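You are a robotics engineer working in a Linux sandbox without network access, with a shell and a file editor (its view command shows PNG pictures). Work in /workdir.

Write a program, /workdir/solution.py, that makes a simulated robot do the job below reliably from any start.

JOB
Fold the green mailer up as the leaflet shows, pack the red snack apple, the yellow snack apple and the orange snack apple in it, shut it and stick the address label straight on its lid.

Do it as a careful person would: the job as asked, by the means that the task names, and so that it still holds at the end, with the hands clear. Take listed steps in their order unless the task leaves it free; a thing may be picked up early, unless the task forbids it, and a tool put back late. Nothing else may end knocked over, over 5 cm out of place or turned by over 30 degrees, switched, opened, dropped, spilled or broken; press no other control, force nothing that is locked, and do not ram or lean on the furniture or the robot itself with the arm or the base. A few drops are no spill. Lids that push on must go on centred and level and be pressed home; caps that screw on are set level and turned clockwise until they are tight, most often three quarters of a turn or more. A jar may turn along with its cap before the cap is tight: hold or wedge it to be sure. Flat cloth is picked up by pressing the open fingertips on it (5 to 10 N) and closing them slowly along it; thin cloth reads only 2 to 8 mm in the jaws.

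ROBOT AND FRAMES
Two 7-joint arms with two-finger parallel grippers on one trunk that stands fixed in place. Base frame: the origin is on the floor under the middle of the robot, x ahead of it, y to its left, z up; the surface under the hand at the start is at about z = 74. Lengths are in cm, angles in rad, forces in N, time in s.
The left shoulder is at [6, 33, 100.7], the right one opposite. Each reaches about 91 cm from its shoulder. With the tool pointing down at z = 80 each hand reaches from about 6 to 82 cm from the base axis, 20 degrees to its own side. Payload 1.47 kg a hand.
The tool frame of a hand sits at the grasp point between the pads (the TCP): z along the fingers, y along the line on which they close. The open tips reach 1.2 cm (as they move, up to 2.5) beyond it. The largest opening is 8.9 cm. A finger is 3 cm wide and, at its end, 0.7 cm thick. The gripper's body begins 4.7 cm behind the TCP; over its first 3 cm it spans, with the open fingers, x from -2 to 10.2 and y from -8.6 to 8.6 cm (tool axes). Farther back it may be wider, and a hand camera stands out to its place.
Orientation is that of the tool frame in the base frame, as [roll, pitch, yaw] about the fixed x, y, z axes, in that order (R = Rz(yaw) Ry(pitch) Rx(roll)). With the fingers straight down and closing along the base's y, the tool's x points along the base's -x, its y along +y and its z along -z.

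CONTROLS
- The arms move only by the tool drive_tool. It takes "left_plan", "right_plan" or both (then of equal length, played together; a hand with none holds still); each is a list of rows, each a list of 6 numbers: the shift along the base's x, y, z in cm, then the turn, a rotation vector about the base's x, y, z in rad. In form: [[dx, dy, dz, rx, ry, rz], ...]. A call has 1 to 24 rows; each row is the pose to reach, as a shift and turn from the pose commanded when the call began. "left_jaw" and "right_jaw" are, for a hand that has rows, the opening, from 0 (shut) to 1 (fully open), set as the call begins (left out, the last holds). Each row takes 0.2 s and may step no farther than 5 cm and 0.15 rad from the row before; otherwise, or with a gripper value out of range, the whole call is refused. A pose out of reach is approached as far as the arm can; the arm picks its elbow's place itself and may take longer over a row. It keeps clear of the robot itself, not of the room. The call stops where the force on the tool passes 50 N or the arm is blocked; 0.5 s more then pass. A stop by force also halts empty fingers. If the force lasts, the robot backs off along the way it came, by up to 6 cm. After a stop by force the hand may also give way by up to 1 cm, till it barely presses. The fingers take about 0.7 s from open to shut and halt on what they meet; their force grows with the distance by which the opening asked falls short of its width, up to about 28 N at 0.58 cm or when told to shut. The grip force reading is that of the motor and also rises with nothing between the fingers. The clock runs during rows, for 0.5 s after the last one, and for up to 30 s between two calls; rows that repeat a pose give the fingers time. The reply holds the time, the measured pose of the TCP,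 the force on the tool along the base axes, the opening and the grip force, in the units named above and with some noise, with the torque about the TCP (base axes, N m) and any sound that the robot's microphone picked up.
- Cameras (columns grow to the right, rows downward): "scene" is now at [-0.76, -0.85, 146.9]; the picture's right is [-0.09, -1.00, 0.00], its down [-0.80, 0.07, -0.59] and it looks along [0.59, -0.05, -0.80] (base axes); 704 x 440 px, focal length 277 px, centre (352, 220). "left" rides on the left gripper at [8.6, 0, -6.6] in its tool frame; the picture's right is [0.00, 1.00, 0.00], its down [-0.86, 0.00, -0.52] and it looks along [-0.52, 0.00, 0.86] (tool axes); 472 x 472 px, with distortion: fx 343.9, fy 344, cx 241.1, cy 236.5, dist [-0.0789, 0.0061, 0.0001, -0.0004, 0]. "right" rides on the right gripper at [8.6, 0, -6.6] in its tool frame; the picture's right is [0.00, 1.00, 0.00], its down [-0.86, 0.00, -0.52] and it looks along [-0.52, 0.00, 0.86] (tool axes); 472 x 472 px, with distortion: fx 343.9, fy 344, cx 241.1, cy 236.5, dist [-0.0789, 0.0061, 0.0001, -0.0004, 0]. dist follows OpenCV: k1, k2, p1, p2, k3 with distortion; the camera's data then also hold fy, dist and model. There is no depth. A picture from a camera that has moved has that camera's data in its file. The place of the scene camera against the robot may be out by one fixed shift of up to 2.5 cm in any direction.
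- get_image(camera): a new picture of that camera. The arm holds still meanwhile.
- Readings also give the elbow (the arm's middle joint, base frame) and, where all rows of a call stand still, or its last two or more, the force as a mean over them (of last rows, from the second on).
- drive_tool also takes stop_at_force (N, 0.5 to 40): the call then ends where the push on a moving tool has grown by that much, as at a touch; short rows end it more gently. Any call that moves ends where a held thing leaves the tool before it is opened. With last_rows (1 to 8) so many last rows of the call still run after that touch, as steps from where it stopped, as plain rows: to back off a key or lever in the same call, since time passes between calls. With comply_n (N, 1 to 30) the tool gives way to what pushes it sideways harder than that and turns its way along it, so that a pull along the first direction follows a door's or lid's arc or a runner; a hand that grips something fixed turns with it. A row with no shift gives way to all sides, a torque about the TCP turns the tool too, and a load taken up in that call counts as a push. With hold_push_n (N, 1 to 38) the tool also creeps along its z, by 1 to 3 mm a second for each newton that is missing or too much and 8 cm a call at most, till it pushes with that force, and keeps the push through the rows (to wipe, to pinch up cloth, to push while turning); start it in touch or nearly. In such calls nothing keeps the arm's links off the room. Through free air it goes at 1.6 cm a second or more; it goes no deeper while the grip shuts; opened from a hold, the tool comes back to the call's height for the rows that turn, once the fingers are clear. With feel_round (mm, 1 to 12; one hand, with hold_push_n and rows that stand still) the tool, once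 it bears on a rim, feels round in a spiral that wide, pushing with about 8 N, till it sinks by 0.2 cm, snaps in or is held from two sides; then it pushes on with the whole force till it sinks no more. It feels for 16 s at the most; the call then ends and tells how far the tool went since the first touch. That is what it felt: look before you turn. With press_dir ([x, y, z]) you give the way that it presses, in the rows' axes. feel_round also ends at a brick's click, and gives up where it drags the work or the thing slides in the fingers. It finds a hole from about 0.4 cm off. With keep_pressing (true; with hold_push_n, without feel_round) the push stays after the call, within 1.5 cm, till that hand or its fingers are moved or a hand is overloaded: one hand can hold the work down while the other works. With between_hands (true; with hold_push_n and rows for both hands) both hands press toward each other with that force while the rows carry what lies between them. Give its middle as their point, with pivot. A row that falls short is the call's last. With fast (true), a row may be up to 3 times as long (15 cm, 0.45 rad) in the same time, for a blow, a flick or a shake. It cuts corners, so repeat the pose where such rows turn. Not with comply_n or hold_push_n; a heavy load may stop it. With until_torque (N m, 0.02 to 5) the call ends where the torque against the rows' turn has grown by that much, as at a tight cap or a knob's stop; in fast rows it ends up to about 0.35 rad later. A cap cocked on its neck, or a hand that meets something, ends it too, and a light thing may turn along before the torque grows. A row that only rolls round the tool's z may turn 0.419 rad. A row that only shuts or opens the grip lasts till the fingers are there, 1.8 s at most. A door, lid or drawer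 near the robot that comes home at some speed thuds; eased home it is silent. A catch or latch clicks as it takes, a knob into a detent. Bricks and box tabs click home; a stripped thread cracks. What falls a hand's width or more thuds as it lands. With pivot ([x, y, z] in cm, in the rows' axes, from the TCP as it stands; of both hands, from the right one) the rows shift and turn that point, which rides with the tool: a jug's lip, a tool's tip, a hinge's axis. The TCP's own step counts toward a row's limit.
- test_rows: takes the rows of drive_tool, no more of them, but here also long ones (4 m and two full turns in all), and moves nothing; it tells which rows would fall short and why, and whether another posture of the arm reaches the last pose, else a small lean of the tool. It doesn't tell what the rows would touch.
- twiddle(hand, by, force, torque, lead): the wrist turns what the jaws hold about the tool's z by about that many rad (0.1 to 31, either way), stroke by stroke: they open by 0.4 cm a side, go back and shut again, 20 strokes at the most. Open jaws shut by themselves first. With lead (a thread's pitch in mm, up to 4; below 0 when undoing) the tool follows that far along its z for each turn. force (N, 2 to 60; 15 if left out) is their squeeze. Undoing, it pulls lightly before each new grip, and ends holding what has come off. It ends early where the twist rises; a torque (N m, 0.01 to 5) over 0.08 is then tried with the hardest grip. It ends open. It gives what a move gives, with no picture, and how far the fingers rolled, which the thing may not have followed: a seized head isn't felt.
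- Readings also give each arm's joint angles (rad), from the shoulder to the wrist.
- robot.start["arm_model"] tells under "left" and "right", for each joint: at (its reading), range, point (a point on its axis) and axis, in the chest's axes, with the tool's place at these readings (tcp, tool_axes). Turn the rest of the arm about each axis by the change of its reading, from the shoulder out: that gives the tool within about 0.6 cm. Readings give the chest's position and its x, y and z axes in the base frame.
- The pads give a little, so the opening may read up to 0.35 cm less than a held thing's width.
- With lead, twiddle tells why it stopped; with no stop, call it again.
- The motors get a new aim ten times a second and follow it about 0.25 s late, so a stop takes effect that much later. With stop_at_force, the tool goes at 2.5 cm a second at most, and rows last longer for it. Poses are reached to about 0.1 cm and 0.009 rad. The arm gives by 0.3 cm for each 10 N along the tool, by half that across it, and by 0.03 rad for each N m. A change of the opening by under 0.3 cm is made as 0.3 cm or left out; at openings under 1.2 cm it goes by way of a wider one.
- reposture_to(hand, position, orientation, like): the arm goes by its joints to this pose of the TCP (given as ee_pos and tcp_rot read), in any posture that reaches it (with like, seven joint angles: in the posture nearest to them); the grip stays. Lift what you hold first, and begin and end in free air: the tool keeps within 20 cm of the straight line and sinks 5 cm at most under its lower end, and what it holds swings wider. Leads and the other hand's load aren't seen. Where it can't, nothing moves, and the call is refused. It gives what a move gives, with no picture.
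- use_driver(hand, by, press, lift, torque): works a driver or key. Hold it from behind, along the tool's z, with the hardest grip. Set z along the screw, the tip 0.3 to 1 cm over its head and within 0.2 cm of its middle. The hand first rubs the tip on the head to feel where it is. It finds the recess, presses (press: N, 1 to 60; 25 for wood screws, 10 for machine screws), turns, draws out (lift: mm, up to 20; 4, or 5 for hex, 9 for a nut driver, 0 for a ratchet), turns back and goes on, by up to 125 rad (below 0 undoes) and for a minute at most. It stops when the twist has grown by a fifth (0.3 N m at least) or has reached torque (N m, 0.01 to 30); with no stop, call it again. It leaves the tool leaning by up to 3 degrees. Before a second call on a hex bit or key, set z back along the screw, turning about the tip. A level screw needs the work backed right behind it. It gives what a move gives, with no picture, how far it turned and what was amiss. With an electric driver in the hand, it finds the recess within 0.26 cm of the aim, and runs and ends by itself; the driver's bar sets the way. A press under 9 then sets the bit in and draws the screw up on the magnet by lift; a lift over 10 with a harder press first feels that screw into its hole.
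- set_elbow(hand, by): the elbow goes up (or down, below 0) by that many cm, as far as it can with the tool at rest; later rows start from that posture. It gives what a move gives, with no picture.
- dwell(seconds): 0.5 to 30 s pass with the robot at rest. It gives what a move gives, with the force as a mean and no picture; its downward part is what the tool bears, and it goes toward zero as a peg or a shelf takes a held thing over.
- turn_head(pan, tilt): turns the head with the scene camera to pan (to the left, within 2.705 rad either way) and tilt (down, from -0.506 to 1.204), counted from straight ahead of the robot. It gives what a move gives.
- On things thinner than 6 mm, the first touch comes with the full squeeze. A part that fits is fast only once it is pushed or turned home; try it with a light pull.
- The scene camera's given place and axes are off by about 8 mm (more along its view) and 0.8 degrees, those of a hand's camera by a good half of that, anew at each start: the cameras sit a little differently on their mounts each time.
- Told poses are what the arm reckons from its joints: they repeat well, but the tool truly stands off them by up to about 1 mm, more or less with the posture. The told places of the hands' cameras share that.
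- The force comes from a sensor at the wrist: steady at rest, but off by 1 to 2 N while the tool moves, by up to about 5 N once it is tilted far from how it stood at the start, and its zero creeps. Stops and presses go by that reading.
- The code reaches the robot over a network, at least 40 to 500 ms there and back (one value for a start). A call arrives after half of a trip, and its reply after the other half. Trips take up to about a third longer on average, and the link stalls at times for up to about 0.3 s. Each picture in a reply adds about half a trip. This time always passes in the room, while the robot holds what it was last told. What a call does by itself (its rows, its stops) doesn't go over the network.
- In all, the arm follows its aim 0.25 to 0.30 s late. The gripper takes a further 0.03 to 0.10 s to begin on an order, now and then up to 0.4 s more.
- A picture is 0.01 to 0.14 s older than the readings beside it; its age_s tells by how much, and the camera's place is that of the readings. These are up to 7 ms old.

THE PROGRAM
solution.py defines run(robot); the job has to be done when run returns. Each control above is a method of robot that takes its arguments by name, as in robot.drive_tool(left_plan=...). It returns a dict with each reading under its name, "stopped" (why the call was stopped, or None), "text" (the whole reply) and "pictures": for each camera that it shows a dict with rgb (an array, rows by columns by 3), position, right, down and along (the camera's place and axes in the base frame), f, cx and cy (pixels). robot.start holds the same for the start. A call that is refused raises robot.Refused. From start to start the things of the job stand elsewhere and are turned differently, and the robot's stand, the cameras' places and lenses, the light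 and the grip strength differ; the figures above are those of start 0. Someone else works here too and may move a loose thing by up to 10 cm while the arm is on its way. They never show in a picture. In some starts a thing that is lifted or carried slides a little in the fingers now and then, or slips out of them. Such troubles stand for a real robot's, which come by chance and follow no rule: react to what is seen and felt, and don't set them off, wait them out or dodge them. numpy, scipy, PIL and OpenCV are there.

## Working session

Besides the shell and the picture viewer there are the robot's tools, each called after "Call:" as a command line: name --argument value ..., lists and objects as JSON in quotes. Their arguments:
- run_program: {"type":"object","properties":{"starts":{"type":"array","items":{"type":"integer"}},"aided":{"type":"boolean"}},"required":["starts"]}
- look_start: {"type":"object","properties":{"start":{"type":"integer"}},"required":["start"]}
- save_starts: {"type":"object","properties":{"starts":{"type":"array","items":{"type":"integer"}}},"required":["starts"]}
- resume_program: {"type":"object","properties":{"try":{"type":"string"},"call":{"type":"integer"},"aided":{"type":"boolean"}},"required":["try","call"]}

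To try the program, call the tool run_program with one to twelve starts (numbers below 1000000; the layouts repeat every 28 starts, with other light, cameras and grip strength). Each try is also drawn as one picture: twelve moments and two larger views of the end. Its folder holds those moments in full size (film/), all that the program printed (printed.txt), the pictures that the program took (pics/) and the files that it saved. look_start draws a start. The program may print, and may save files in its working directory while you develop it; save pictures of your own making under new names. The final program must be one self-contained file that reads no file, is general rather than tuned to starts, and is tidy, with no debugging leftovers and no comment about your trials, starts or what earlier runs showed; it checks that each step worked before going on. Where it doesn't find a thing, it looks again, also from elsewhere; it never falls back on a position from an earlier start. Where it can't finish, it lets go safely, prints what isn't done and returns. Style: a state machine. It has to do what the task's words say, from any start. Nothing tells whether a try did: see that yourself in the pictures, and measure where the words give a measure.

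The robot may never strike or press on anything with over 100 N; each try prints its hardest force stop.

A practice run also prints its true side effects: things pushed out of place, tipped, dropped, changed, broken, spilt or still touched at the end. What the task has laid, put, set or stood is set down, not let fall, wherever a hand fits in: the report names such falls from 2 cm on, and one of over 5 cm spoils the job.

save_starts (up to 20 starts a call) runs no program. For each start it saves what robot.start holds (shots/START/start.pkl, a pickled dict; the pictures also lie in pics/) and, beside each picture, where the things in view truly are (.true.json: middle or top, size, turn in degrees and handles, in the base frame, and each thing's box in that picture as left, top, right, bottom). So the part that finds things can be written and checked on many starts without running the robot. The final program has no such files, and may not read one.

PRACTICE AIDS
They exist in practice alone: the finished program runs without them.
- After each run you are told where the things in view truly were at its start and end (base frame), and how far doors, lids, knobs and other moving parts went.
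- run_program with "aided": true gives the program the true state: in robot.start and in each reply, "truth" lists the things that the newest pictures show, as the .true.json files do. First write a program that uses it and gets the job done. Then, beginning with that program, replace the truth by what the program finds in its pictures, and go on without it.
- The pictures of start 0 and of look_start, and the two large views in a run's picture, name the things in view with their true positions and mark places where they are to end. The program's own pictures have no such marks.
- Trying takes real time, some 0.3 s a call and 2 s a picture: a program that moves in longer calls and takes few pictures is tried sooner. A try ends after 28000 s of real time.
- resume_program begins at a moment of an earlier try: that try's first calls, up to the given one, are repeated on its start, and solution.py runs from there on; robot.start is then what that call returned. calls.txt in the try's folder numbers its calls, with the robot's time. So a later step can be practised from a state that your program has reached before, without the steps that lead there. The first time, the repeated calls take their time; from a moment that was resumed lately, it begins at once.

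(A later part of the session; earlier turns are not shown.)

```bash
cd /workdir; cat src/c_moves.py
```

```text
# ---------------------------------------------------------------- the moves
# They are written for the right hand in the mailer's frame, and mirrored for the left.

FRONT_HINGE, BACK_HINGE, LID_HINGE = vec(0, -5.9, 0.15), vec(0, 5.9, 0.15), vec(0, 5.9, 7.03)
WALL, LID = 6.88, 11.49


def ray(degrees, end=1):
    """The direction of the back wall, or of the front wall (end -1), raised by that angle."""
    return vec(0, end * cos(degrees), sin(degrees))


def lid_axes(opening):
    """The directions along the lid from its hinge and out of its top."""
    return ray(opening, -1), ray(opening + 90, -1)


def lookout(hand, box):
    """Beside the box and above it, with the camera on it."""
    hand.travel(box.side(hand.side).tip((18, -3, 17), -UP, X), gap=0)


# The flat blank slides between two shut fingers set into opposite notches of its outline.

NOTCHES = {'wing': (vec(12.9, 13.2), vec(2.4, 0.6)),
           'tuck': (vec(10.3, 25.05), vec(1.3, 1.0)),
           'flap': (vec(17.1, -6.75), vec(1.3, -1.3))}
CAGES = [(('wing', 1), ('wing', -1)), (('tuck', 1), ('flap', -1)), (('tuck', -1), ('flap', 1))]
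Finger = collections.namedtuple('Finger', 'arm notch side camera')


def in_notch(finger, blank, out=0.0, height=0.0):
    F, (seat, way_out) = blank.side(finger.side), NOTCHES[finger.notch]
    away = (F.point(*seat, 0) - finger.arm.shoulder)[:2]
    lean = np.clip((norm(away) - 68) / 0.42, 0, 14) * (finger.notch == 'wing') * (unit(away) @ F.R[:2, 1] > 0.7)
    return F.tip((*(seat + out * way_out), height + 0.05 + 0.7 * sin(lean)), (0, sin(lean), -cos(lean)),
                 finger.camera * X)


def together(bot, fingers, way, step=3.0, **options):
    """Moves both fingers through a list of (blank, out, height)."""
    return bot.play({finger.arm: finger.arm.line(*[in_notch(finger, *place) for place in way], step=step)
                     for finger in fingers}, **options)


def poise_at_notches(bot, fingers, blank):
    bot.travel({finger.arm: finger.arm.free_route(in_notch(finger, blank, 0.8, 9), gap=0) for finger in fingers}, 0)


def steer_blank(bot, fingers, way):
    together(bot, fingers, [(way[0], 0.8, 2)])
    if together(bot, fingers, [(way[0], 0.8, 0.15)], step=0.4, stop_at_force=8):
        raise Trouble('a finger met something beside the blank')
    together(bot, fingers, [(way[0], 0.7, 0), (way[0], 0, 0)], step=0.5)
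    together(bot, fingers, [(frame, 0, 0) for frame in way[1:]], step=5)
    together(bot, fingers, [(way[-1], 0.8, 0)], step=0.7)
    together(bot, fingers, [(way[-1], 0.8, 9)])


# The back wall: tipping the blank over the table's edge lifts its far end for a finger to get under.

def under_tuck(F, angle, gap, x=6.0, radius=22.0):
    tilt, lean = np.interp(angle, (6, 30, 80, 120), (25, 0, 0, -30)), np.interp(angle, (20, 85), (-15, 25))
    along, normal = ray(min(angle, 100)), ray(min(angle, 100) + 90)
    fingers = (-X * cos(lean) - along * sin(lean)) * cos(tilt) - normal * sin(tilt)
    point = BACK_HINGE + x * X + (radius + (x - 6) * sin(lean)) * ray(angle) - 0.15 * normal
    return F.tip(point, fingers, along, gap, -normal)


def poise_at_tuck(hand, helper, blank):
    F = blank.side(hand.side)
    hand.travel(under_tuck(F, 6, OPEN, 14) + 12 * UP, gap=OPEN)
    helper.travel(F.tip((-7, -13.3, 8), -UP, -Y), gap=0)


def get_under_tuck(hand, helper, blank, overhang):
    F = blank.side(hand.side)
    hand.move(under_tuck(F, 6, OPEN, 14))
    helper.move(F.tip((-7, -13.3, 0.6), -UP, -Y))
    helper.move(F.tip((-7, -13.3, 0.3 - (overhang - 0.8) * sin(15.5)), -UP, -Y), step=0.3)
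    hand.move(under_tuck(F, 6, OPEN))
    helper.move(F.tip((-7, -13.3, 1.5), -UP, -Y), step=0.5)
    helper.move(F.tip((-7, -13.3, 4), -UP, -Y))


def sweep_back_wall(hand, helper, blank):
    F = blank.side(hand.side)
    pin = F.touch((-8, -3, 0.3), UP, (0, 0.6, -0.79), -Y)
    helper.travel(pin + 3 * UP)
    helper.press(pin, 17)
    hand.move(*[under_tuck(F, angle, OPEN) for angle in range(10, 41, 5)])
    hand.move(*[under_tuck(F, angle, 5) for angle in range(45, 130, 4)], gap=5)
    hand.move(*[under_tuck(F, angle, 5) for angle in range(124, 60, -7)], under_tuck(F, 58, 5, 13, 25),
              under_tuck(F, 62, 5, 20, 25))
    helper.move(pin + 3 * UP, pin + F.along(-4, 0, 10))


# The front wall overhangs the table's edge. It is folded nearly flat, as it springs back by half.

def pin_base(helper, blank):
    F = blank.side(helper.side)
    pin = F.touch((-0.5, 4.3, 0.3), UP, (-0.6, 0, -1), X)
    helper.travel(pin + 9 * UP, F.point(16, 2, 20), gap=0)
    helper.press(pin, 14)


def fold_front_wall(hand, helper, blank):
    F, fingers = blank.side(hand.side), vec(0, sin(18), -cos(18))

    def on_wall(angle):
        return FRONT_HINGE + 3.2 * X + 5.4 * ray(angle, -1) + 0.15 * ray(angle - 90, -1)

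    def ramp(*point):
        return F.tip(vec(*point) - 1.5 * axes(fingers, Y)[:, 0], fingers, Y)

    def over(angle):
        return F.touch(on_wall(angle) - 0.7 * Y, UP, (-0.55, 0, -1), X)

    hand.travel(ramp(3.2, -13.5, 9))
    hand.move(ramp(3.2, -13.5, -3), ramp(3.2, -12.55, -3))
    hand.move(ramp(3.2, -11.4, 0.6), ramp(3.2, -10, 3), *[ramp(*on_wall(a)) for a in range(55, 116, 6)], step=0.7)
    hand.move(*[ramp(*on_wall(angle)) for angle in (95, 75, 55)], ramp(3.2, -11.5, 6.5), step=1.5)
    hand.travel(over(50) + F.along(0, -1.5, 2))
    idle = hand.force[2]
    hand.move(*[over(angle) for angle in (*range(50, 171, 5), 173)], step=1)
    hand.bear(idle + 26)
    hand.move(*[over(angle) for angle in range(166, 59, -10)], over(55) + F.along(0, -1, 6), step=1.5)
    helper.move(helper.aim + 3 * UP, helper.aim + F.along(-6, -2, 12), helper.aim + F.along(-16, -5, 16))


# From now on one hand holds the mailer by a corner of its lid while the other works.

def lid_grip(hand, box, back, lid):
    along = ray(back + lid)
    return box.side(hand.side).tip(BACK_HINGE + WALL * ray(back) + 7 * X + 9.9 * along,
                                   -X * sin(72) - along * cos(72), along)


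def poise_at_lid(hand, box, back, lid):
    hand.travel(lid_grip(hand, box, back, lid).back(11) + 2 * UP, gap=7)


def grip_lid(hand, box, back, lid):
    grip = lid_grip(hand, box, back, lid)
    hand.move(grip.back(7), grip)
    hand.grip(0)


def leave_lid(hand):
    hand.grip(4)
    hand.move(hand.aim.back(9), hand.aim.back(13) + 3 * UP)


def stand_back_wall(holder, box, back, lid):
    """Brings the back wall upright, presses the base down and keeps the lid out of the side flap's way."""
    idle = holder.force[2]
    holder.move(*[lid_grip(holder, box, back + share * (89 - back), lid + share * (8 - lid))
                  for share in np.linspace(0, 1, 7)[1:]], step=1.5)
    holder.bear(idle + 10)
    hinge = box.point(*(BACK_HINGE + WALL * ray(89)))
    holder.move(holder.aim.turned(hinge, rot(box.along(1, 0, 0), -6)), turn=0.04)


def low(F, *point):
    """The shut fingers reaching in from the side."""
    return F.tip(point, (-sin(53), 0.12, -cos(53)), -Y)


def on_flap(F, hinge, along, outward, fingers, off):
    """The side of the shut fingertips against the outer face of a panel."""
    R = axes(fingers, -Y)
    half = 1.5 * abs(R[:, 0] @ outward) + 0.7 * abs(R[:, 1] @ outward)
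    return F.tip(hinge + along + (0.15 + half + off) * outward, fingers, -Y)


def on_ear(F, end, wall, ear, off=0.0):
    normal = ray(wall + 90, end)
    rise = np.interp(ear, (0, 45), (3.2, 3.8)) if end > 0 else 2.0
    skew = 0.0 if end > 0 else np.interp(ear, (40, 130), (0, -0.15))
    return on_flap(F, vec(10, 5.9 * end, 0.15) + rise * ray(wall, end), 3.8 * (X * cos(ear) + normal * sin(ear)),
                   X * sin(ear) - normal * cos(ear), vec(-sin(53), skew, -cos(53)), off)


def flatten(hand, pose_at, squeeze):
    """Folds an ear or a wing flat against its panel, so that it springs back to a right angle."""
    hand.move(*[pose_at(angle) for angle in (*range(0, 166, 15), 177)], step=1.4)
    hand.move(pose_at(180, -squeeze), step=0.4, stop_at_force=5)
    hand.move(*[pose_at(angle) for angle in (165, 140, 115, 90, 70)])


def fold_ears(hand, box, back):
    F = box.side(hand.side)
    hand.travel(low(F, 17, -13, 12), gap=0)
    hand.move(low(F, 13, -12.8, 2.2), low(F, 13.2, -9, 2.2))
    flatten(hand, functools.partial(on_ear, F, -1, 90), 0.6)
    hand.move(low(F, 18, -1, 6), low(F, 18.5, 11.5, 4.5), low(F, 13.6, 11.2, 1.4))
    flatten(hand, functools.partial(on_ear, F, 1, back), 0.3)
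    hand.move(low(F, 19, 2, 8), low(F, 20, -2, 14))


def nudge_front_wall(hand, box, angle):
    F = box.side(hand.side)
    hand.travel(low(F, 14, -11, 12), gap=0)
    hand.move(low(F, 7, -10.5, 5.5))
    hand.move(low(F, 7, -7.55 - 5.35 * sin(90 - angle), 5.5), step=0.6)
    hand.move(low(F, 7, -10.5, 5.5), low(F, 15, -11, 14))


def raise_side(hand, holder, box, station, back, lid):
    """Gets under the side flap while the holder lifts the box, and curls it over the ears."""
    F, grip = box.side(hand.side), lid_grip(holder, station, back, lid)
    hand.travel(low(F, 26.5, 0, 11), gap=0)
    holder.move(grip + 4 * UP, step=1.5)
    hand.move(low(F, 26.5, 0, 1), low(F, 23.6, 0, 1))
    holder.move(grip, step=1.5)
    stand_back_wall(holder, station, back, lid)
    arc = [(10.75 + radius * cos(angle), 0.15 + radius * sin(angle)) for radius, angle in (
        (12.9, 15), (12.8, 27), (12.4, 38), (12, 50), (12, 62), (12, 74), (12, 83), (12, 88.5))]
    hand.move(*[low(F, x, -1, z) for x, z in arc + [(10, 12.2), (8.3, 11.6), (6.5, 9.9), (5.7, 8.3)]], step=1.4)
    hand.move(low(F, 5.7, -1, 6.3), step=1, stop_at_force=15)
    hand.move(low(F, 6.5, -1.5, 11), low(F, 11, -1.5, 15), low(F, 18, -1.5, 17))


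def latch_side(hand, box):
    """Rolls the side flap down inside the box with one finger and squeezes the double wall home."""
    F = box.side(hand.side)

    def straddle(x, z, gap):
        return F.tip((x, -1, z), -UP, -Y, gap, -X)

    hand.travel(straddle(18, 17, 6.5), gap=6.5)
    hand.move(straddle(16, 10.5, 6.5), straddle(12, 9.8, 6.5))
    hand.move(*[straddle(x, z, 6.5) for x, z in ((9.2, 9.4), (7.2, 8.2), (6.1, 6.4), (6, 5.3))], step=1)
    for gap, z in ((5.5, 4.4), (4.7, 3.4), (4.0, 2.2), (3.8, 0.9)):
        hand.move(straddle(10.7 - gap, z, gap), gap=gap, step=0.7)
    for gap in (3.0, 2.3, 1.6):
        hand.move(straddle(10.6 - gap, 0.9, gap), gap=gap)
    hand.move(straddle(10, 0.9, 0), gap=0)
    thickness = hand.gap
    hand.grip(4)
    hand.move(hand.aim + 10 * UP, hand.aim + F.along(8, -3, 16))
    return thickness


# The apples.

SLOTS = [(-4.4, 2.0, 0.0), (3.8, 2.0, 0.0), (-0.3, -1.9, 0.6)]


def around_apple(centre, R, off=0.0):
    return Pose(centre + R[:, 2] * (0.9 - tip_reach(2 * APPLE)) + off * R[:, 0], R)


def apple_grips(arm, apple, tool, off=0.0, leans=(0, 10, 20, 30)):
    """Poses round an apple on the table, with the tool's tilt kept as far as may be."""
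    centre = vec(*apple, TABLE + APPLE)
    away = centre - arm.shoulder
    twist = math.degrees(math.atan2(-away[1], -away[0]) - math.atan2(tool[1, 0], tool[0, 0]))
    for lean, heading in itertools.product(leans, (*range(60, 301, 30), 30, 330)):
        yield around_apple(centre, rot(np.cross(away, UP), lean) @ rot(UP, twist - arm.side * heading) @ tool, off)


def take_apple(hand, grip):
    hand.move(grip.back(6))
    if hand.move(grip, step=0.5, stop_at_force=7):
        raise Trouble('a finger came down on the apple')
    hand.grip(0)
    hand.move(grip + 1.5 * UP, grip + 11 * UP)


def set_apple_down(hand, put, start, play):
    """Lowers the apple till it stands, and opens the jaws by that much play."""
    hand.move(put.back(start))
    hand.move(put.back(1), put + -0.3 * UP, step=0.4, stop_at_force=4)
    if hand.pose.p[2] > put.p[2] + 2:
        hand.move(put.back(9))
        raise Trouble('something is under the apple')
    hand.grip(min(OPEN, hand.gap + play))
    hand.move(put.back(7.5))


def slot_pose(box, slot):
    x, y, off = slot
    R = axes(box.along(0.05 * x, 0.17 if y > 0 else 0.06, -1), box.along(0, -1, 0))
    return around_apple(box.point(x, y, APPLE + 0.3), R, off)


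def over_slot(box, slot):
    return Pose(box.point(slot[0], -5, 14), slot_pose(box, slot).R)


# The lid: its wings, its tuck flap and its own hinge are creased first.

def on_wing(F, angle, off=0.0):
    fingers = vec(-sin(60), np.interp(angle, (40, 130), (0, 0.15)), -cos(60))
    along = np.interp(angle, (0, 90, 180), (4.8, 4.0, 4.8)) * vec(cos(angle), -sin(angle), 0)
    return on_flap(F, LID_HINGE + vec(9.2, 0, 5.8), along, vec(sin(angle), cos(angle), 0), fingers, off)


def fold_wing(hand, box):
    F = box.side(hand.side)
    hand.travel(on_wing(F, 0, 2) + F.along(6, 0, 3), gap=0)
    hand.move(on_wing(F, 0, 2), on_wing(F, 0, 0.5))
    flatten(hand, functools.partial(on_wing, F), 0.3)
    hand.move(on_wing(F, 70) + F.along(5, 0, 2))


def wing_grip(F, opening, x=6.2, gap=0.6, behind=0.0):
    along, normal = lid_axes(opening)
    return F.tip(LID_HINGE + x * X + 8 * along + (0.15 + behind) * normal, -X * sin(80) - along * cos(80), -along,
                 gap, normal)


def grip_wing(hand, box):
    """Pinches the folded wing flat against the upright lid."""
    F = box.side(hand.side)
    hand.travel(wing_grip(F, 90, 15, 5.4, 0.8) + 2 * UP, gap=5.4)
    hand.move(wing_grip(F, 90, 11, 5.4, 0.8), wing_grip(F, 90, 6.2, 5.4, 0.8), step=1.3)
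    for gap in (4.2, 3.0, 1.8):
        hand.move(wing_grip(F, 90, 6.2, gap, 0.3), gap=gap)
    hand.move(wing_grip(F, 90), gap=0)


def fold_tuck(hand, box):
    F = box.side(hand.side)

    def on_tuck(angle, off=0.0):
        along, normal = lid_axes(90 - angle)
        point = LID_HINGE + vec(3.5, 0, LID) + np.interp(angle, (0, 60), (5.0, 4.6)) * along + (0.15 + off) * normal
        return F.touch(point, normal, (-sin(45), -0.1, -cos(45)), Y)

    hand.travel(on_tuck(0, 2) + F.along(3, 0, 5), F.point(17, 3, 27))
    hand.move(on_tuck(0, 2), on_tuck(0, 0.5))
    hand.move(*[on_tuck(angle) for angle in (*range(0, 91, 15), 103, 115)], step=1.4)
    hand.move(*[on_tuck(angle) for angle in (90, 65, 40)], on_tuck(40) + F.along(12, 0, 4))


def crease_lid(hand, box):
    F = box.side(hand.side)
    hand.move(*[wing_grip(F, opening) for opening in (*range(80, 29, -10), 40, 50, 60)], step=1.2)
    for gap in (1.8, 3.0, 4.0):
        hand.move(wing_grip(F, 60, 6.2, gap, 0.4), gap=gap)
    hand.move(wing_grip(F, 60, 14, 4.0, 0.4), wing_grip(F, 60, 18, 4.0, 0.4) + 5 * UP, step=2)


def shut_lid(hand, helper, box):
    """One finger bears on the lid and the other steers the tuck flap in, while the helper backs the box."""
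    F, gap = box.side(hand.side), 7.0

    def backstop(off):
        return box.side(helper.side).touch((1, 6.15 + off, 5.4), Y, (-0.8, -0.35, -0.5), Y)

    def on_tuck(opening, tuck, radius):
        along, normal = lid_axes(opening - tuck)
        return LID_HINGE + LID * lid_axes(opening)[0] + radius * along + 0.15 * normal

    def cap(opening, tuck, sink=0.0):
        far, near = [(on_tuck(opening, tuck, radius) + gap * Y - LID_HINGE) @ lid_axes(opening)[1] - 0.15
                     for radius in (5.6, 4.6)]
        radius = min(4.6, 5.6 + far / (near - far)) if tuck > 80 else 4.6
        return F.tip(on_tuck(opening, tuck, radius) + X - sink * UP, -UP, X, gap, -Y)

    def thumb(opening, sink):
        return F.tip(LID_HINGE + X + 4.6 * lid_axes(opening)[0] + (0.17 - sink) * UP, -UP, X, 8.5, Y)

    helper.travel(backstop(4) + F.along(-5, 0, 9), gap=0)
    helper.move(backstop(2), backstop(0))
    hand.travel(cap(62, 50) + 5 * UP, F.point(16, -2, 24), gap=gap)
    hand.move(cap(62, 50), cap(55, 62), cap(47, 70), cap(42, 82), cap(41, 94), cap(41, 105), cap(38, 114, 0.1), step=1.2)
    hand.move(cap(32, 113, 0.3), cap(25, 109, 0.5), cap(19, 105, 0.6), step=0.7)
    hand.move(thumb(17, 0.5), gap=8.5, step=0.3)
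    hand.move(thumb(9, 0.5), thumb(2, 0.5), step=0.3)
    hand.move(hand.aim + 2.5 * UP, F.tip((1, -3.8, 10.5), -UP, X, 8.5, Y))
    hand.move(F.tip((1, -3.8, 6.3), -UP, X, 8.5, Y), step=0.3, stop_at_force=8)
    hand.move(hand.aim + 4 * UP, hand.aim + F.along(6, 0, 10))
    helper.move(backstop(3) + F.along(-3, 0, 8), backstop(3) + F.along(-12, -3, 12))


# The label is peeled off by a front corner and rolled onto the lid from its far edge.

LID_TOP = 7.2
Pinch = collections.namedtuple('Pinch', 'heading camera')
PINCHES = [Pinch(55, 1), Pinch(65, 1), Pinch(45, 1), Pinch(75, 1), Pinch(55, -1), Pinch(45, -1), Pinch(35, 1)]


def label_grip(label, pinch, bend=30):
    along = ray(-bend)
    point = vec(-2.7, -1.7, FEEDER_TOP) - (1.3 + 1.5 * sin(pinch.heading)) * along
    return label.tip(point, X * sin(pinch.heading) + along * cos(pinch.heading),
                     pinch.camera * (X * cos(pinch.heading) - along * sin(pinch.heading)))


def poise_at_label(hand, label, pinch):
    hand.travel(label_grip(label, pinch) + label.along(-2, -6, 8), gap=4.4)


def peel_label(hand, label, pinch):
    grip = label_grip(label, pinch)
    hand.move(grip + label.along(-1, -4, 2.5), grip + label.along(0, -3, 1.2))
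    hand.move(grip, step=1)
    hand.grip(0)
    hand.move(grip + label.along(1.5, 1, 2.5), step=0.35, stop_at_force=20)
    hand.move(grip + label.along(2, 0, 13))


def label_spot(box):
    return Frame(*box.point(2, 0.15, 0)[:2], box.yaw)


def label_over(spot, pinch, swing, bend):
    return label_grip(spot, pinch, bend) + spot.along(0, 7.5 * (1 - cos(swing)), 7.5 * sin(swing) - 0.15)


def lay_label(hand, helper, spot, pinch):
    def dab(x, y):
        helper.move(spot.tip((x, y, LID_TOP + 0.7), -UP, X), step=2)
        helper.move(spot.tip((x, y, LID_TOP - 1), -UP, X), step=0.25, stop_at_force=3)

    hand.travel(label_over(spot, pinch, 36, 18) + 6 * UP)
    hand.move(label_over(spot, pinch, 36, 18) + 1.5 * UP)
    hand.move(*[label_over(spot, pinch, *step) for step in ((36, 18), (30, 20), (22, 24), (14, 28), (7, 33), (1, 36))],
              step=0.4)
    helper.travel(spot.tip((3.3, 3.3, LID_TOP + 5), -UP, X), gap=0)
    dab(3.3, 3.3)
    hand.grip(1.6)
    hand.move(hand.aim + spot.along(-2, -2.5, 1.2), step=0.8)
    hand.move(hand.aim + spot.along(-10, -3, 12))
    for x, y in ((0, 3.3), (-3.3, 3.3), (-3.3, 0), (0, 0), (3.3, 0), (3.3, -3.3), (0, -3.3), (-3.3, -3.3)):
        helper.move(helper.aim + 0.9 * UP)
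        dab(x, y)
    helper.move(helper.aim + 3 * UP, helper.aim + spot.along(10, 0, 14))
```

```bash
cd /workdir; cat src/d_plan.py
```

```text
# ---------------------------------------------------------------- planning
# The shapes are the angles at which the hinges come to rest after each piece of work.

BACK_UP = {'back': 54}
FRONT_UP = {'front': 92, ('front ear', 1): -41, ('front ear', -1): -41}
TUCK_CREASED = {'tuck': 57}
LID_CREASED = {'lid': 28, ('wing', 1): 103}
SHUT = {'lid': 91, 'tuck': 88}
PIVOT = vec(0, 7, 0)
MARGIN = 1.0


def ears_in(side):
    return {('front ear', side): 92, ('back ear', side): 95, 'front': 82}


def flap(side, outer, top, inner):
    return {('outer', side): outer, ('top', side): top, ('inner', side): inner}


def raised(side):
    return flap(side, 50, 52, 7)


def latched(side):
    return {**flap(side, 90, 81, 99), 'back': 88, 'front': 88}


def aside(arm):
    """Out of the way of the work and of the head's view."""
    return Pose((16, -55 * arm.side, 100), axes(-UP, vec(0.6, 0.8 * arm.side, 0)))


def apart(first, second):
    return cKDTree(first).query(second)[0].min()


def viewpoint(arm, room, target, heading, height):
    """A pose from which the hand's camera looks down at a target from about that side, or None."""
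    for drop, turn in itertools.product((0, 4, 8), (0, 20, -20, 40, -40)):
        side = vec(cos(heading + turn), sin(heading + turn), 0) * vec(1, -arm.side, 0)
        pose = Pose(target + (height - drop) * (UP + 0.6 * side) - 4.6 * side, axes(-UP, side))
        if room.clearance(hand_points(pose, OPEN)) > 5 and arm.kinematics.follows([pose]):
            return pose
    return None


class Understudy:
    """Stands in for an arm while work is rehearsed, and notes where the hand would go."""

    force = np.zeros(3)

    def __init__(self, arm):
        self.side, self.kinematics = arm.side, arm.kinematics
        self.aim, self.gap, self.ways, self.points = None, 0.0, [], []

    def travel(self, goal, *via, gap=None):
        self.aim = goal
        self.ways.append([])
        self.move(goal, gap=gap)

    def move(self, *way, gap=None, **options):
        self.grip(gap)
        for pose in way:
            self.points += [hand_points(step, self.gap) for step in self.aim.steps_to(pose, 2, 0.2)]
            self.ways[-1].append(pose)
            self.aim = pose

    def grip(self, gap):
        self.gap = self.gap if gap is None else gap

    def press(self, pose, force):
        self.move(pose)

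    def bear(self, force):
        pass


class Rehearsal:
    """The room and the reach that a piece of work takes, wherever the mailer lies."""

    def __init__(self, work, hand, other, shape):
        self.hand, self.arms, box = hand, [Understudy(hand), Understudy(other)], Frame(0, 0, 0)
        work(*self.arms, box)
        self.mailer = box.local(MAILER.surface(placed(shape, box)))
        points = box.local(np.concatenate([points for arm in self.arms for points in arm.points]))
        self.points = np.r_[self.mailer, np.unique((points * 1.5).round(), axis=0) / 1.5]

    def footprint(self, box):
        return self.points @ box.R.T + box.origin

    def within_reach(self, box):
        return all(arm.kinematics.follows([pose.turned(TABLE * UP, box.R) + vec(box.x, box.y, 0) for pose in way])
                   for arm in self.arms for way in arm.ways)


def holding(work, back):
    """The work of one hand, together with the other one's hold on the lid."""
    def both(hand, holder, box):
        poise_at_lid(holder, box, back, 0)
        grip_lid(holder, box, back, 0)
        work(hand, holder, box)
    return both


def back_wall_work(hand, helper, blank):
    poise_at_tuck(hand, helper, blank)
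    get_under_tuck(hand, helper, blank, 4.8)
    sweep_back_wall(hand, helper, blank)


def front_wall_work(hand, helper, blank):
    pin_base(helper, blank)
    fold_front_wall(hand, helper, blank)


def ear_work(hand, holder, box):
    fold_ears(hand, box, BACK_UP['back'])


def flap_work(hand, holder, box):
    nudge_front_wall(hand, box, 86)
    raise_side(hand, holder, box, box, 60, 0)


def latch_work(hand, holder, box):
    latch_side(hand, box)


def side_work(hand, holder, box):
    flap_work(hand, holder, box)
    latch_work(hand, holder, box)


def packing_work(hand, holder, box):
    for slot in SLOTS:
        hand.travel(over_slot(box, slot), gap=OPEN)
        hand.move(slot_pose(box, slot))


def closing_work(hand, other, box):
    fold_wing(hand, box)
    grip_wing(hand, box)
    fold_wing(other, box)
    fold_tuck(other, box)
    crease_lid(hand, box)
    shut_lid(hand, other, box)


def label_work(pinch):
    def work(hand, other, box):
        closing_work(hand, other, box)
        lay_label(other, hand, label_spot(box), pinch)
    return work


class Plan:
    """Where the mailer is to lie for each stage, so that the arms reach it and touch nothing else."""

    def __init__(self, bot, room):
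        self.bot, self.room, self.stations, self.hands, self.zones = bot, room, {}, {}, {'slide': None}
        left, right = bot.arms
        self.last, self.shape = None, {}
        self.add('back wall', self.edge_places(), (back_wall_work, right, 0), (back_wall_work, left, 6))
        self.shape.update(BACK_UP)
        self.add('front wall', self.edge_places(), (front_wall_work, left, 0), (front_wall_work, right, 3))
        self.shape.update(FRONT_UP)
        for hand in (right, left):
            self.add(f'{hand.name} ears', self.work_places(hand), (holding(ear_work, 54), hand, 0))
            self.shape.update(ears_in(hand.side))
        for hand in (left, right):
            self.add(f'{hand.name} flap', self.work_places(hand), (holding(side_work, self.shape['back']), hand, 0),
                     (holding(flap_work, self.shape['back']), hand, 12))
            self.shape.update(raised(hand.side), back=88)
            self.add(f'{hand.name} latch', self.work_places(hand), (holding(latch_work, 88), hand, 0))
            self.shape.update(latched(hand.side))
        self.add('pack', self.work_places(right), (holding(packing_work, 88), right, 0))
        self.add('close', self.work_places(None), (holding(label_work(self.pinch(room.feeder)), 88), right, 0))

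    def edge_places(self):
        """Places with the front wall beyond the table's edge, each with how ill it suits."""
        return [(Frame(self.room.edge(y) + inset, y, -90), 0.3 * abs(y) + 2 * abs(inset - 8))
                for y in range(-34, 9, 2) for inset in (8, 7, 6, 5)]

    def work_places(self, hand):
        middle = -4.5 + 4.5 * hand.side if hand else -5
        nearest = self.room.edge(0) + 7.5
        return [(Frame(x, y, yaw), 0.6 * abs(x - 48) + 0.2 * abs(y - middle) + 0.4 * abs(yaw + 90))
                for x in sorted({max(x, nearest) for x in (39, 42, 45, 48, 51, 54)})
                for y in range(-40, 11, 2) for yaw in (-90, -100, -80, -110, -70)]

    def add(self, stage, places, *ways):
        """Picks the best place, and the best of the ways to do a stage: its work, its hand and a handicap."""
        choices = []
        for work, hand, handicap in ways:
            rehearsal = Rehearsal(work, hand, self.bot.other(hand), self.shape)
            for box, cost in places:
                room = self.room.clearance(rehearsal.footprint(box))
                if room >= MARGIN:
                    shift = 0 if self.last is None or box.near(self.last, 0.1, 0.1) else 3
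                    choices.append((handicap + cost + shift + 2 * max(0, 2.5 - room), rehearsal, box))
        for _, rehearsal, box in sorted(choices, key=lambda choice: choice[0]):
            way = [frame.point(0, 0, 0) + rehearsal.mailer @ frame.R.T for frame in blend(self.last or box, box)]
            if self.room.clearance(np.concatenate(way)) >= MARGIN / 2 and rehearsal.within_reach(box):
                self.stations[stage], self.hands[stage], self.last = box, rehearsal.hand, box
                self.zones[stage] = low_part(np.concatenate([rehearsal.footprint(box), *way]))
                return
        raise Trouble(f'there is no room for the {stage}')

    def pinch(self, label, box=None):
        """A way to pinch the label that the left arm reaches at the feeder, and also over the box."""
        for pinch in PINCHES:
            hand, helper = Understudy(self.bot.left), Understudy(self.bot.right)
            poise_at_label(hand, label, pinch)
            peel_label(hand, label, pinch)
            if box:
                lay_label(hand, helper, label_spot(box), pinch)
            if all(map(hand.kinematics.follows, hand.ways)):
                return pinch
        raise Trouble('the label is out of reach')

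    def slide(self, blank):
        """Finds strokes that bring the flat blank to the table's edge: straight, or turned in a free place."""
        goal, flat = self.stations['back wall'], MAILER.surface({'x': 0, 'y': 0, 'yaw': 0}) - TABLE * UP
        turn, edge = signed(goal.yaw - blank.yaw), self.room.edge(0)
        ways = []
        for yaw in [blank.yaw + turn] + [blank.yaw + turn - math.copysign(360, turn)] * (abs(turn) > 110):
            end = Frame(goal.x, goal.y, yaw)
            ways.append(blend(blank, end))
            for x, y in itertools.product(np.arange(edge + 8, edge + 33, 3), range(-30, 13, 3)):
                ways.append(blend(blank, around(x, y, blank.yaw), around(x, y, yaw), end))
        enough = min(MARGIN, self.room.clearance(flat @ blank.R.T + blank.origin) - 0.2)
        for way in sorted(ways, key=len):
            swept = np.concatenate([flat @ frame.R.T + frame.origin for frame in way])
            if self.room.clearance(swept) >= enough and (strokes := self.strokes_along(way)):
                hands = [hand_points(in_notch(finger, frame, 1), 0)
                         for fingers, frames in strokes for finger in fingers for frame in frames]
                self.zones['slide'] = low_part(np.concatenate([swept, *hands]))
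                return strokes
        raise Trouble('there is no room to turn the blank')

    def strokes_along(self, way):
        """Splits a way into stretches, each with a pair of fingers that can steer the blank along it."""
        strokes = []
        while len(way) > 1:
            lasts = functools.cache(functools.partial(self.steers, way))
            pairs = [[Finger(arm, *notch, camera * notch[1]) for arm, notch, camera in zip(arms, cage, cameras)]
                     for cage in CAGES for arms in itertools.permutations(self.bot.arms)
                     for cameras in itertools.product((1, -1), repeat=2)]
            count, fingers = 0, None
            for pair in pairs:
                if count < len(way) and min(map(lasts, pair)) > count:
                    clear = leading(hands_apart(pair, frame) for frame in way[:min(map(lasts, pair))])
                    count, fingers = max((count, fingers), (clear, pair), key=lambda choice: choice[0])
            if count < min(4, len(way)):
                return None
            strokes.append((fingers, way[:count]))
            way = way[count - 1:]
        return strokes

    def steers(self, way, finger):
        """For how many frames of a way a finger can stay in its notch, and leave it."""
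        clear = leading(min(self.room.clearance(hand_points(in_notch(finger, frame, out), 0)) for out in (0, 1))
                        >= MARGIN / 2 for frame in way)
        return clear and finger.arm.kinematics.passes([in_notch(finger, frame, 0.6, 5) for frame in way[:clear]])

    def free_stages(self, apple, stage):
        """For how many stages from this one on an apple is out of the way."""
        stages = list(self.zones)
        return leading(self.zones[name].query(apple)[0] > APPLE + 1.5 for name in stages[stages.index(stage):])

    def parking_places(self, apple, others, stage):
        """Free places on the table, first those that are near and stay out of the way the longest."""
        places, shoulder = [], self.bot.right.shoulder[:2]
        for x, y in itertools.product(np.arange(5, 50, 2), np.arange(5, 110, 2)):
            place = vec(self.room.edge(apple[1]) + x, self.room.right + y)
            reach, stages = norm(place - shoulder), self.free_stages(place, stage)
            if (stages and 28 < reach < 70 and all(norm(place - other) > 8 for other in others)
                    and self.room.clearance(vec(*place, TABLE + APPLE)[None]) > 6):
                crowded = max(0, 7 - min(x, y)) + max(0, reach - 60) + max(0, 7 - self.zones[stage].query(place)[0])
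                places.append((norm(place - apple) + 4 * crowded - 30 * stages, place))
        return [place for _, place in sorted(places, key=lambda choice: choice[0])]


def leading(checks):
    return sum(1 for _ in itertools.takewhile(bool, checks))


def low_part(points):
    """What would meet an apple on the table, seen from above."""
    return cKDTree(points[points[:, 2] < TABLE + 2 * APPLE + 1.5, :2])


def around(x, y, yaw):
    """The blank's frame with the middle of the sheet at a point."""
    return Frame(*Frame(x, y, yaw).point(*-PIVOT)[:2], yaw)


def blend(*frames):
    """Small steps through these frames, turning about the middle of the sheet."""
    way = [frames[0]]
    for start, end in zip(frames, frames[1:]):
        first, last = (vec(*frame.point(*PIVOT)[:2], frame.yaw) for frame in (start, end))
        count = math.ceil(max(norm((last - first)[:2]) / 1.5, abs(last[2] - first[2]) / 4, 1e-3))
        way += [around(*step) for step in np.linspace(first, last, count + 1)[1:]]
    return way


def hands_apart(fingers, blank):
    """Whether the hands, and the arms seen from above, keep clear of each other."""
    poses = [in_notch(finger, blank) for finger in fingers]
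    arms = [np.linspace(finger.arm.shoulder, pose.p, 15)[:, :2] for finger, pose in zip(fingers, poses)]
    return apart(*arms) > 17 and apart(*(hand_points(pose, 0) for pose in poses)) > 8
```

```bash
cd /workdir; cat src/e_job.py
```

```text
# ---------------------------------------------------------------- the job

class Job:
    """The state machine. Each state does one step, checks it and names the next state."""

    TRIES = 4

    def __init__(self, robot):
        self.robot, self.bot, self.eyes = robot, Bot(robot, self.clearance), Eyes(robot)
        self.left, self.right = self.bot.arms
        self.room = self.plan = None
        self.holder = self.hold_at = None
        self.apples, self.packed, self.load, self.pinch = [], 0, None, None
        self.states = {
            'survey': self.survey, 'slide': self.slide, 'back wall': self.back_wall, 'front wall': self.front_wall,
            'right ears': lambda: self.ears(self.right, 'left ears'),
            'left ears': lambda: self.ears(self.left, 'left side'),
            'left side': lambda: self.side(self.left, 'right side'),
            'right side': lambda: self.side(self.right, 'pack'),
            'pack': self.pack, 'right wing': self.right_wing, 'left wing': self.left_wing, 'tuck': self.tuck,
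            'crease': self.crease, 'shut': self.shut, 'peel': self.peel, 'stick': self.stick}

    def run(self):
        state, failures = 'survey', collections.Counter()
        while state:
            try:
                state = self.states[state]()
            except (Trouble, self.robot.Refused) as trouble:
                print(f'{state}: {trouble}')
                failures[state] += 1
                self.back_off()
                if failures[state] == self.TRIES:
                    names = list(self.states)
                    print('Not done:', ', '.join(names[names.index(state):]))
                    return
        print('The mailer is folded, packed, shut and labelled.')

    # Moving about and looking.

    def clearance(self, arm, points):
        """How near points of this arm's hand come to anything that is known."""
        other = self.bot.other(arm)
        gaps = [apart(points, hand_points(other.pose, other.gap)) - 5]
        gaps += [apart(points, [(*apple, TABLE + APPLE)]) - APPLE for apple in self.apples]
        if self.room:
            gaps += [self.room.clearance(points), apart(points, MAILER.surface(self.eyes.state))]
        return min(gaps)

    def stand_aside(self, *arms):
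        for arm in arms or self.bot.arms:
            if arm is self.holder:
                self.let_go()
            if norm(arm.aim.p - aside(arm).p) > 2:
                arm.travel(aside(arm))

    def look(self, hand, loose=(), shapes=({},)):
        lookout(hand, self.eyes.box)
        return self.eyes.track([hand], loose, shapes)

    def approach(self, poise, arms, loose=()):
        """Goes to poses near the mailer and looks, till the mailer lies where it was expected."""
        for _ in range(3):
            expected = self.eyes.box
            poise(expected)
            if self.eyes.track(arms, loose).near(expected, 1.5, 5):
                return self.eyes.box
        raise Trouble('the mailer does not stay in its place')

    def expect(self, hinge, low, high):
        if not low <= self.eyes.state[hinge] <= high:
            raise Trouble(f'{hinge} stands at {self.eyes.state[hinge]:.0f} degrees')

    def back_off(self):
        """Lets go of the mailer, sets a carried apple down and takes both hands away."""
        for arm in sorted(self.bot.arms, key=lambda arm: arm is self.holder):
            with contextlib.suppress(Trouble, self.robot.Refused):
                if arm is self.holder:
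                    self.let_go()
                elif arm.pose.p[2] < TABLE + 22 and norm(arm.aim.p - aside(arm).p) > 2:
                    if 0.1 < arm.gap < 2:
                        arm.grip(4)
                    arm.move(arm.aim.back(8), arm.aim.back(10) + 4 * UP)
        with contextlib.suppress(Trouble, self.robot.Refused):
            if self.load:
                self.park('pack' if self.eyes.state['outer', 1] else 'slide')
        with contextlib.suppress(Trouble, self.robot.Refused):
            self.stand_aside()
            if self.plan:
                self.eyes.track([])
                self.find_apples()

    # Holding the mailer by its lid.

    def hold(self, arm, station):
        state = self.eyes.state
        if self.holder is not arm:
            self.stand_aside(*[self.holder] * bool(self.holder))
            box = self.approach(lambda box: poise_at_lid(arm, box, state['back'], state['lid']), [arm], ['back'])
            self.holder, self.hold_at = arm, (box, self.eyes.state['back'], self.eyes.state['lid'])
            grip_lid(arm, *self.hold_at)
            if not 0.12 < arm.gap < 0.6:
                raise Trouble('the lid is not between the fingers')
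        if not station.near(self.hold_at[0], 3, 8):
            self.stand_aside(self.bot.other(arm))
        self.hold_at = (station, *self.hold_at[1:])
        arm.move(lid_grip(arm, *self.hold_at), step=1.5)
        self.eyes.state = placed(self.eyes.state, station)

    def let_go(self):
        arm, self.holder = self.holder, None
        if self.hold_at and arm.gap < 0.6:
            arm.move(lid_grip(arm, *self.hold_at), step=1)
        leave_lid(arm)

    def ready(self, stage, loose=()):
        """Makes room for a stage, brings the mailer there by its lid and looks at it."""
        hand = self.plan.hands[stage]
        self.clear_way(stage)
        self.hold(self.bot.other(hand), self.plan.stations[stage])
        return self.look(hand, loose)

    # Handling the apples.

    def loose_apples(self, view):
        box = self.eyes.box
        return [apple for apple in spot_apples(view, self.eyes.state) if not self.packed or (
            np.abs(box.local((*apple, 0))[:2]) > (11, 7)).any()]

    def find_apples(self):
        """Looks for the apples that are not packed: with the head, and then with the hands."""
        self.stand_aside(self.right)
        self.apples = self.loose_apples(self.eyes.view('scene'))
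        for arm, (x, y) in itertools.product((self.right, self.left), ((12, -45), (32, -40), (32, -12), (8, -15))):
            if len(self.apples) + self.packed >= 3:
                return
            pose = viewpoint(arm, self.room, vec(self.room.edge(0) + x, y * arm.side, TABLE), 130, 30)
            if pose:
                self.stand_aside()
                arm.travel(pose, gap=OPEN)
                self.apples += [apple for apple in self.loose_apples(self.eyes.view(arm.name))
                                if all(norm(apple - known) > 4 for known in self.apples)]
        if len(self.apples) + self.packed < 3:
            raise Trouble('an apple is missing')

    def reachable(self, arm, poses):
        """The first of these poses at an apple that the arm reaches from above without touching anything."""
        return next((pose for pose in poses if self.clearance(arm, np.concatenate(
            [hand_points(pose.back(distance), OPEN) for distance in (0, 2, 5)])[:, :]) > 0.8
            and arm.kinematics.follows([pose + 11 * UP, pose.back(6), pose])), None)

    def pick(self, apple, tool, off=0.0):
        self.apples = [other for other in self.apples if other is not apple]
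        for _ in range(3):
            arm, grip = next(((arm, grip) for arm in (self.right, self.left) if (
                grip := self.reachable(arm, apple_grips(arm, apple, tool, off)))), (None, None))
            if not grip:
                raise Trouble('an apple is out of reach')
            if arm is self.holder:
                self.let_go()
            arm.travel(grip + 11 * UP, gap=OPEN)
            seen = [place for place in self.loose_apples(self.eyes.view(arm.name))
                    if all(norm(place - other) > 3 for other in self.apples)]
            if not seen:
                raise Trouble('an apple is not where it was')
            place = min(seen, key=lambda place: norm(place - apple))
            shift, apple = vec(*(place - apple), 0), place
            if norm(shift) < 2:
                self.load = arm, grip.R
                take_apple(arm, grip + shift)
                return self.check_load()
        raise Trouble('an apple does not stay in its place')

    def check_load(self):
        arm = self.load[0]
        if not 4.3 < arm.gap < 6.3:
            self.load = None
            raise Trouble('there is no apple in the hand')
        return arm

    def park(self, stage):
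        arm, tool = self.check_load(), self.load[1]
        for place in self.plan.parking_places(arm.pose.p[:2], self.apples, stage)[:60]:
            put = self.reachable(arm, apple_grips(arm, place, tool, leans=[0]))
            if put:
                arm.travel(put + 9 * UP)
                set_apple_down(self.check_load(), put, 2.5, 2.5)
                self.load, self.apples = None, self.apples + [place]
                arm.move(put + 11 * UP)
                return
        raise Trouble('there is no place to park an apple')

    def clear_way(self, stage):
        """Parks the apples that stand where a stage needs room."""
        while blocking := [apple for apple in self.apples if not self.plan.free_stages(apple, stage)]:
            self.pick(min(blocking, key=lambda apple: apple[1]), axes(-UP, X))
            self.park(stage)

    # The states.

    def survey(self):
        """Finds everything, and the errors of the cameras, and plans the work."""
        self.stand_aside()
        for pan, tilt in ((None, None), (-0.1, 0.9), (0.3, 0.8), (-0.4, 0.8)):
            if tilt:
                self.robot.turn_head(pan=pan, tilt=tilt)
            views = [self.eyes.view('scene')]
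            blank, label = spot_blank(views[0], self.eyes.state), spot_label(views[0], self.eyes.state)
            if blank and label:
                break
        else:
            raise Trouble('the blank or the label is not in sight')
        self.eyes.state.update(blank)
        self.room = Room(views[0], self.eyes.state, label, spot_apples(views[0], self.eyes.state))
        for arm in self.bot.arms:
            for heading, height in ((205, 27), (320, 20), (80, 27)):
                if pose := viewpoint(arm, self.room, self.eyes.box.point(*PIVOT), heading, height):
                    arm.travel(pose, gap=OPEN)
                    views.append(self.eyes.view(arm.name))
            self.stand_aside(arm)
        self.eyes.calibrate(views)
        label = spot_label(views[0], self.eyes.state) or label
        self.room = Room(views[0], self.eyes.state, label, spot_apples(views[0], self.eyes.state))
        self.find_apples()
        self.plan = Plan(self.bot, self.room)
        return 'slide'

    def slide(self):
        """Brings the flat blank to the table's edge, with its lid away from the robot."""
        strokes = self.plan.slide(self.eyes.box)
        self.clear_way('slide')
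        for fingers, way in strokes:
            self.stand_aside()
            blank = self.approach(functools.partial(poise_at_notches, self.bot, fingers), self.bot.arms)
            if not blank.near(way[0], 3, 8):
                raise Trouble('the blank is not where it should be')
            steer_blank(self.bot, fingers, blend(blank, way[1]) + way[2:])
            self.eyes.state = placed(self.eyes.state, way[-1])
            self.eyes.track(self.bot.arms)
        if not self.eyes.box.near(self.plan.stations['back wall'], 1.5, 4):
            raise Trouble('the blank did not follow the fingers')
        return 'back wall'

    def back_wall(self):
        hand = self.plan.hands['back wall']
        helper = self.bot.other(hand)
        self.clear_way('back wall')
        blank = self.approach(functools.partial(poise_at_tuck, hand, helper), [helper])
        if not blank.near(self.plan.stations['back wall'], 2, 6):
            return 'slide'
        get_under_tuck(hand, helper, blank, 12.8 + self.room.edge(blank.y) - blank.x)
        sweep_back_wall(hand, helper, blank)
        self.eyes.track([helper], ['back'], [BACK_UP, {'back': 25}, {'back': 0}])
        self.expect('back', 40, 75)
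        return 'front wall'

    def front_wall(self):
        hand, station = self.plan.hands['front wall'], self.plan.stations['front wall']
        helper = self.bot.other(hand)
        self.clear_way('front wall')
        if not self.eyes.box.near(station, 2.5, 6):
            self.hold(hand, station)
            self.let_go()
        lookout(hand, self.eyes.box)
        pin_base(helper, self.eyes.track([hand]))
        fold_front_wall(hand, helper, self.eyes.track([hand]))
        self.look(hand, ['front'], [FRONT_UP, {'front': 60}, {'front': 0}])
        self.expect('front', 78, 110)
        return 'right ears'

    def ears(self, hand, following):
        box = self.ready(f'{hand.name} ears')
        fold_ears(hand, box, self.hold_at[1])
        done, ears = ears_in(hand.side), [('front ear', hand.side), ('back ear', hand.side)]
        self.look(hand, ['front'], [done, {**done, ears[0]: -41}, {**done, ears[1]: 0}])
        for ear in ears:
            self.expect(ear, 80, 105)
        return following

    def side(self, hand, following):
        """Raises a side flap over the ears and latches it inside."""
        holder = self.bot.other(hand)
        box = self.ready(f'{hand.name} flap', ['front'])
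        for _ in range(2):
            if self.eyes.state['front'] < 84:
                nudge_front_wall(hand, box, 86)
                box = self.look(hand, ['front'], [{'front': 86}])
        raise_side(hand, holder, box, *self.hold_at)
        self.hold_at = (self.hold_at[0], 89, 2)
        self.eyes.state.update(back=88, lid=3)
        box = self.look(hand, [('outer', hand.side), ('top', hand.side)], [raised(hand.side), flap(hand.side, 0, 0, 0)])
        self.expect(('outer', hand.side), 35, 75)
        if not self.plan.stations[f'{hand.name} latch'].near(self.hold_at[0], 0.1, 0.1):
            self.ready(f'{hand.name} latch')
            stand_back_wall(holder, *self.hold_at)
            box = self.eyes.track([hand])
        latch_side(hand, box)
        self.look(hand, ['front'], [latched(hand.side), flap(hand.side, 52, 59, 39), raised(hand.side)])
        self.expect(('outer', hand.side), 85, 95)
        return following

    def pack(self):
        if not self.apples:
            return 'right wing'
        box, slot = self.ready('pack'), SLOTS[self.packed]
        arm = self.pick(min(self.apples, key=lambda apple: norm(apple - box.origin[:2])),
                        slot_pose(box, slot).R, slot[2])
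        arm.travel(over_slot(box, slot))
        box = self.eyes.track([])
        set_apple_down(self.check_load(), slot_pose(box, slot), 7.5, 0.7)
        self.load, self.packed = None, self.packed + 1
        arm.move(over_slot(box, slot))
        self.eyes.view(arm.name)
        return 'pack'

    def right_wing(self):
        fold_wing(self.right, self.ready('close'))
        self.look(self.right, (), [{('wing', 1): 95}, {('wing', 1): 45}, {('wing', 1): 0}])
        self.expect(('wing', 1), 80, 110)
        return 'left wing'

    def hold_wing(self):
        """Hands the mailer over to the right hand, which holds the lid together with its wing."""
        if self.holder is not self.right:
            grip_wing(self.right, self.look(self.right))
            if self.holder:
                self.let_go()
            self.holder, self.hold_at = self.right, None
            self.eyes.state['wing', 1] = 172
            if not 0.4 < self.right.gap < 1.2:
                raise Trouble('the wing is not between the fingers')

    def left_wing(self):
        self.hold_wing()
        fold_wing(self.left, self.look(self.left))
        self.look(self.left, (), [{('wing', -1): 94}, {('wing', -1): 45}, {('wing', -1): 0}])
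        self.expect(('wing', -1), 80, 110)
        return 'tuck'

    def tuck(self):
        self.hold_wing()
        fold_tuck(self.left, self.look(self.left))
        self.look(self.left, ['tuck'], [TUCK_CREASED, {'tuck': 30}, {'tuck': 0}])
        self.expect('tuck', 40, 80)
        return 'crease'

    def crease(self):
        self.hold_wing()
        crease_lid(self.right, self.look(self.left))
        self.holder = None
        self.eyes.state.update(LID_CREASED)
        self.look(self.right, ['lid'], [LID_CREASED, {'lid': 0}])
        self.expect('lid', 15, 60)
        return 'shut'

    def shut(self):
        lookout(self.left, self.eyes.box)
        shut_lid(self.right, self.left, self.look(self.right))
        self.look(self.right, ['lid'], [SHUT, {'lid': 50, 'tuck': 50}, {'lid': 33, 'tuck': 60}])
        self.expect('lid', 86, 96)
        return 'peel'

    def peel(self):
        self.stand_aside(self.left)
        label = self.find_label()
        self.pinch = self.plan.pinch(label, self.eyes.box)
        poise_at_label(self.left, label, self.pinch)
        self.eyes.view('scene'), self.eyes.view('left')
        peel_label(self.left, label, self.pinch)
        self.eyes.view('scene'), self.eyes.view('left')
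        return 'stick'

    def find_label(self):
        views = [self.eyes.view('scene')]
        label = spot_label(views[0], self.eyes.state)
        if not label:
            raise Trouble('the label is not in sight')
        self.room.feeder = frame_of(label)
        if pose := viewpoint(self.left, self.room, self.room.feeder.point(0, 0, FEEDER_TOP), 230, 17):
            self.left.travel(pose, gap=OPEN)
            views.append(self.eyes.view('left'))
        state, count = LABEL.fit({**self.eyes.state, **label}, {'x': 1, 'y': 1, 'yaw': 4}, views, 'dark')
        if count < 15:
            raise Trouble('the label does not look as expected')
        self.room.feeder = frame_of(state)
        return self.room.feeder

    def stick(self):
        lay_label(self.left, self.right, label_spot(self.look(self.right)), self.pinch)
        self.look(self.right)
        self.stand_aside()
        return None


def run(robot):
    Job(robot).run()
```

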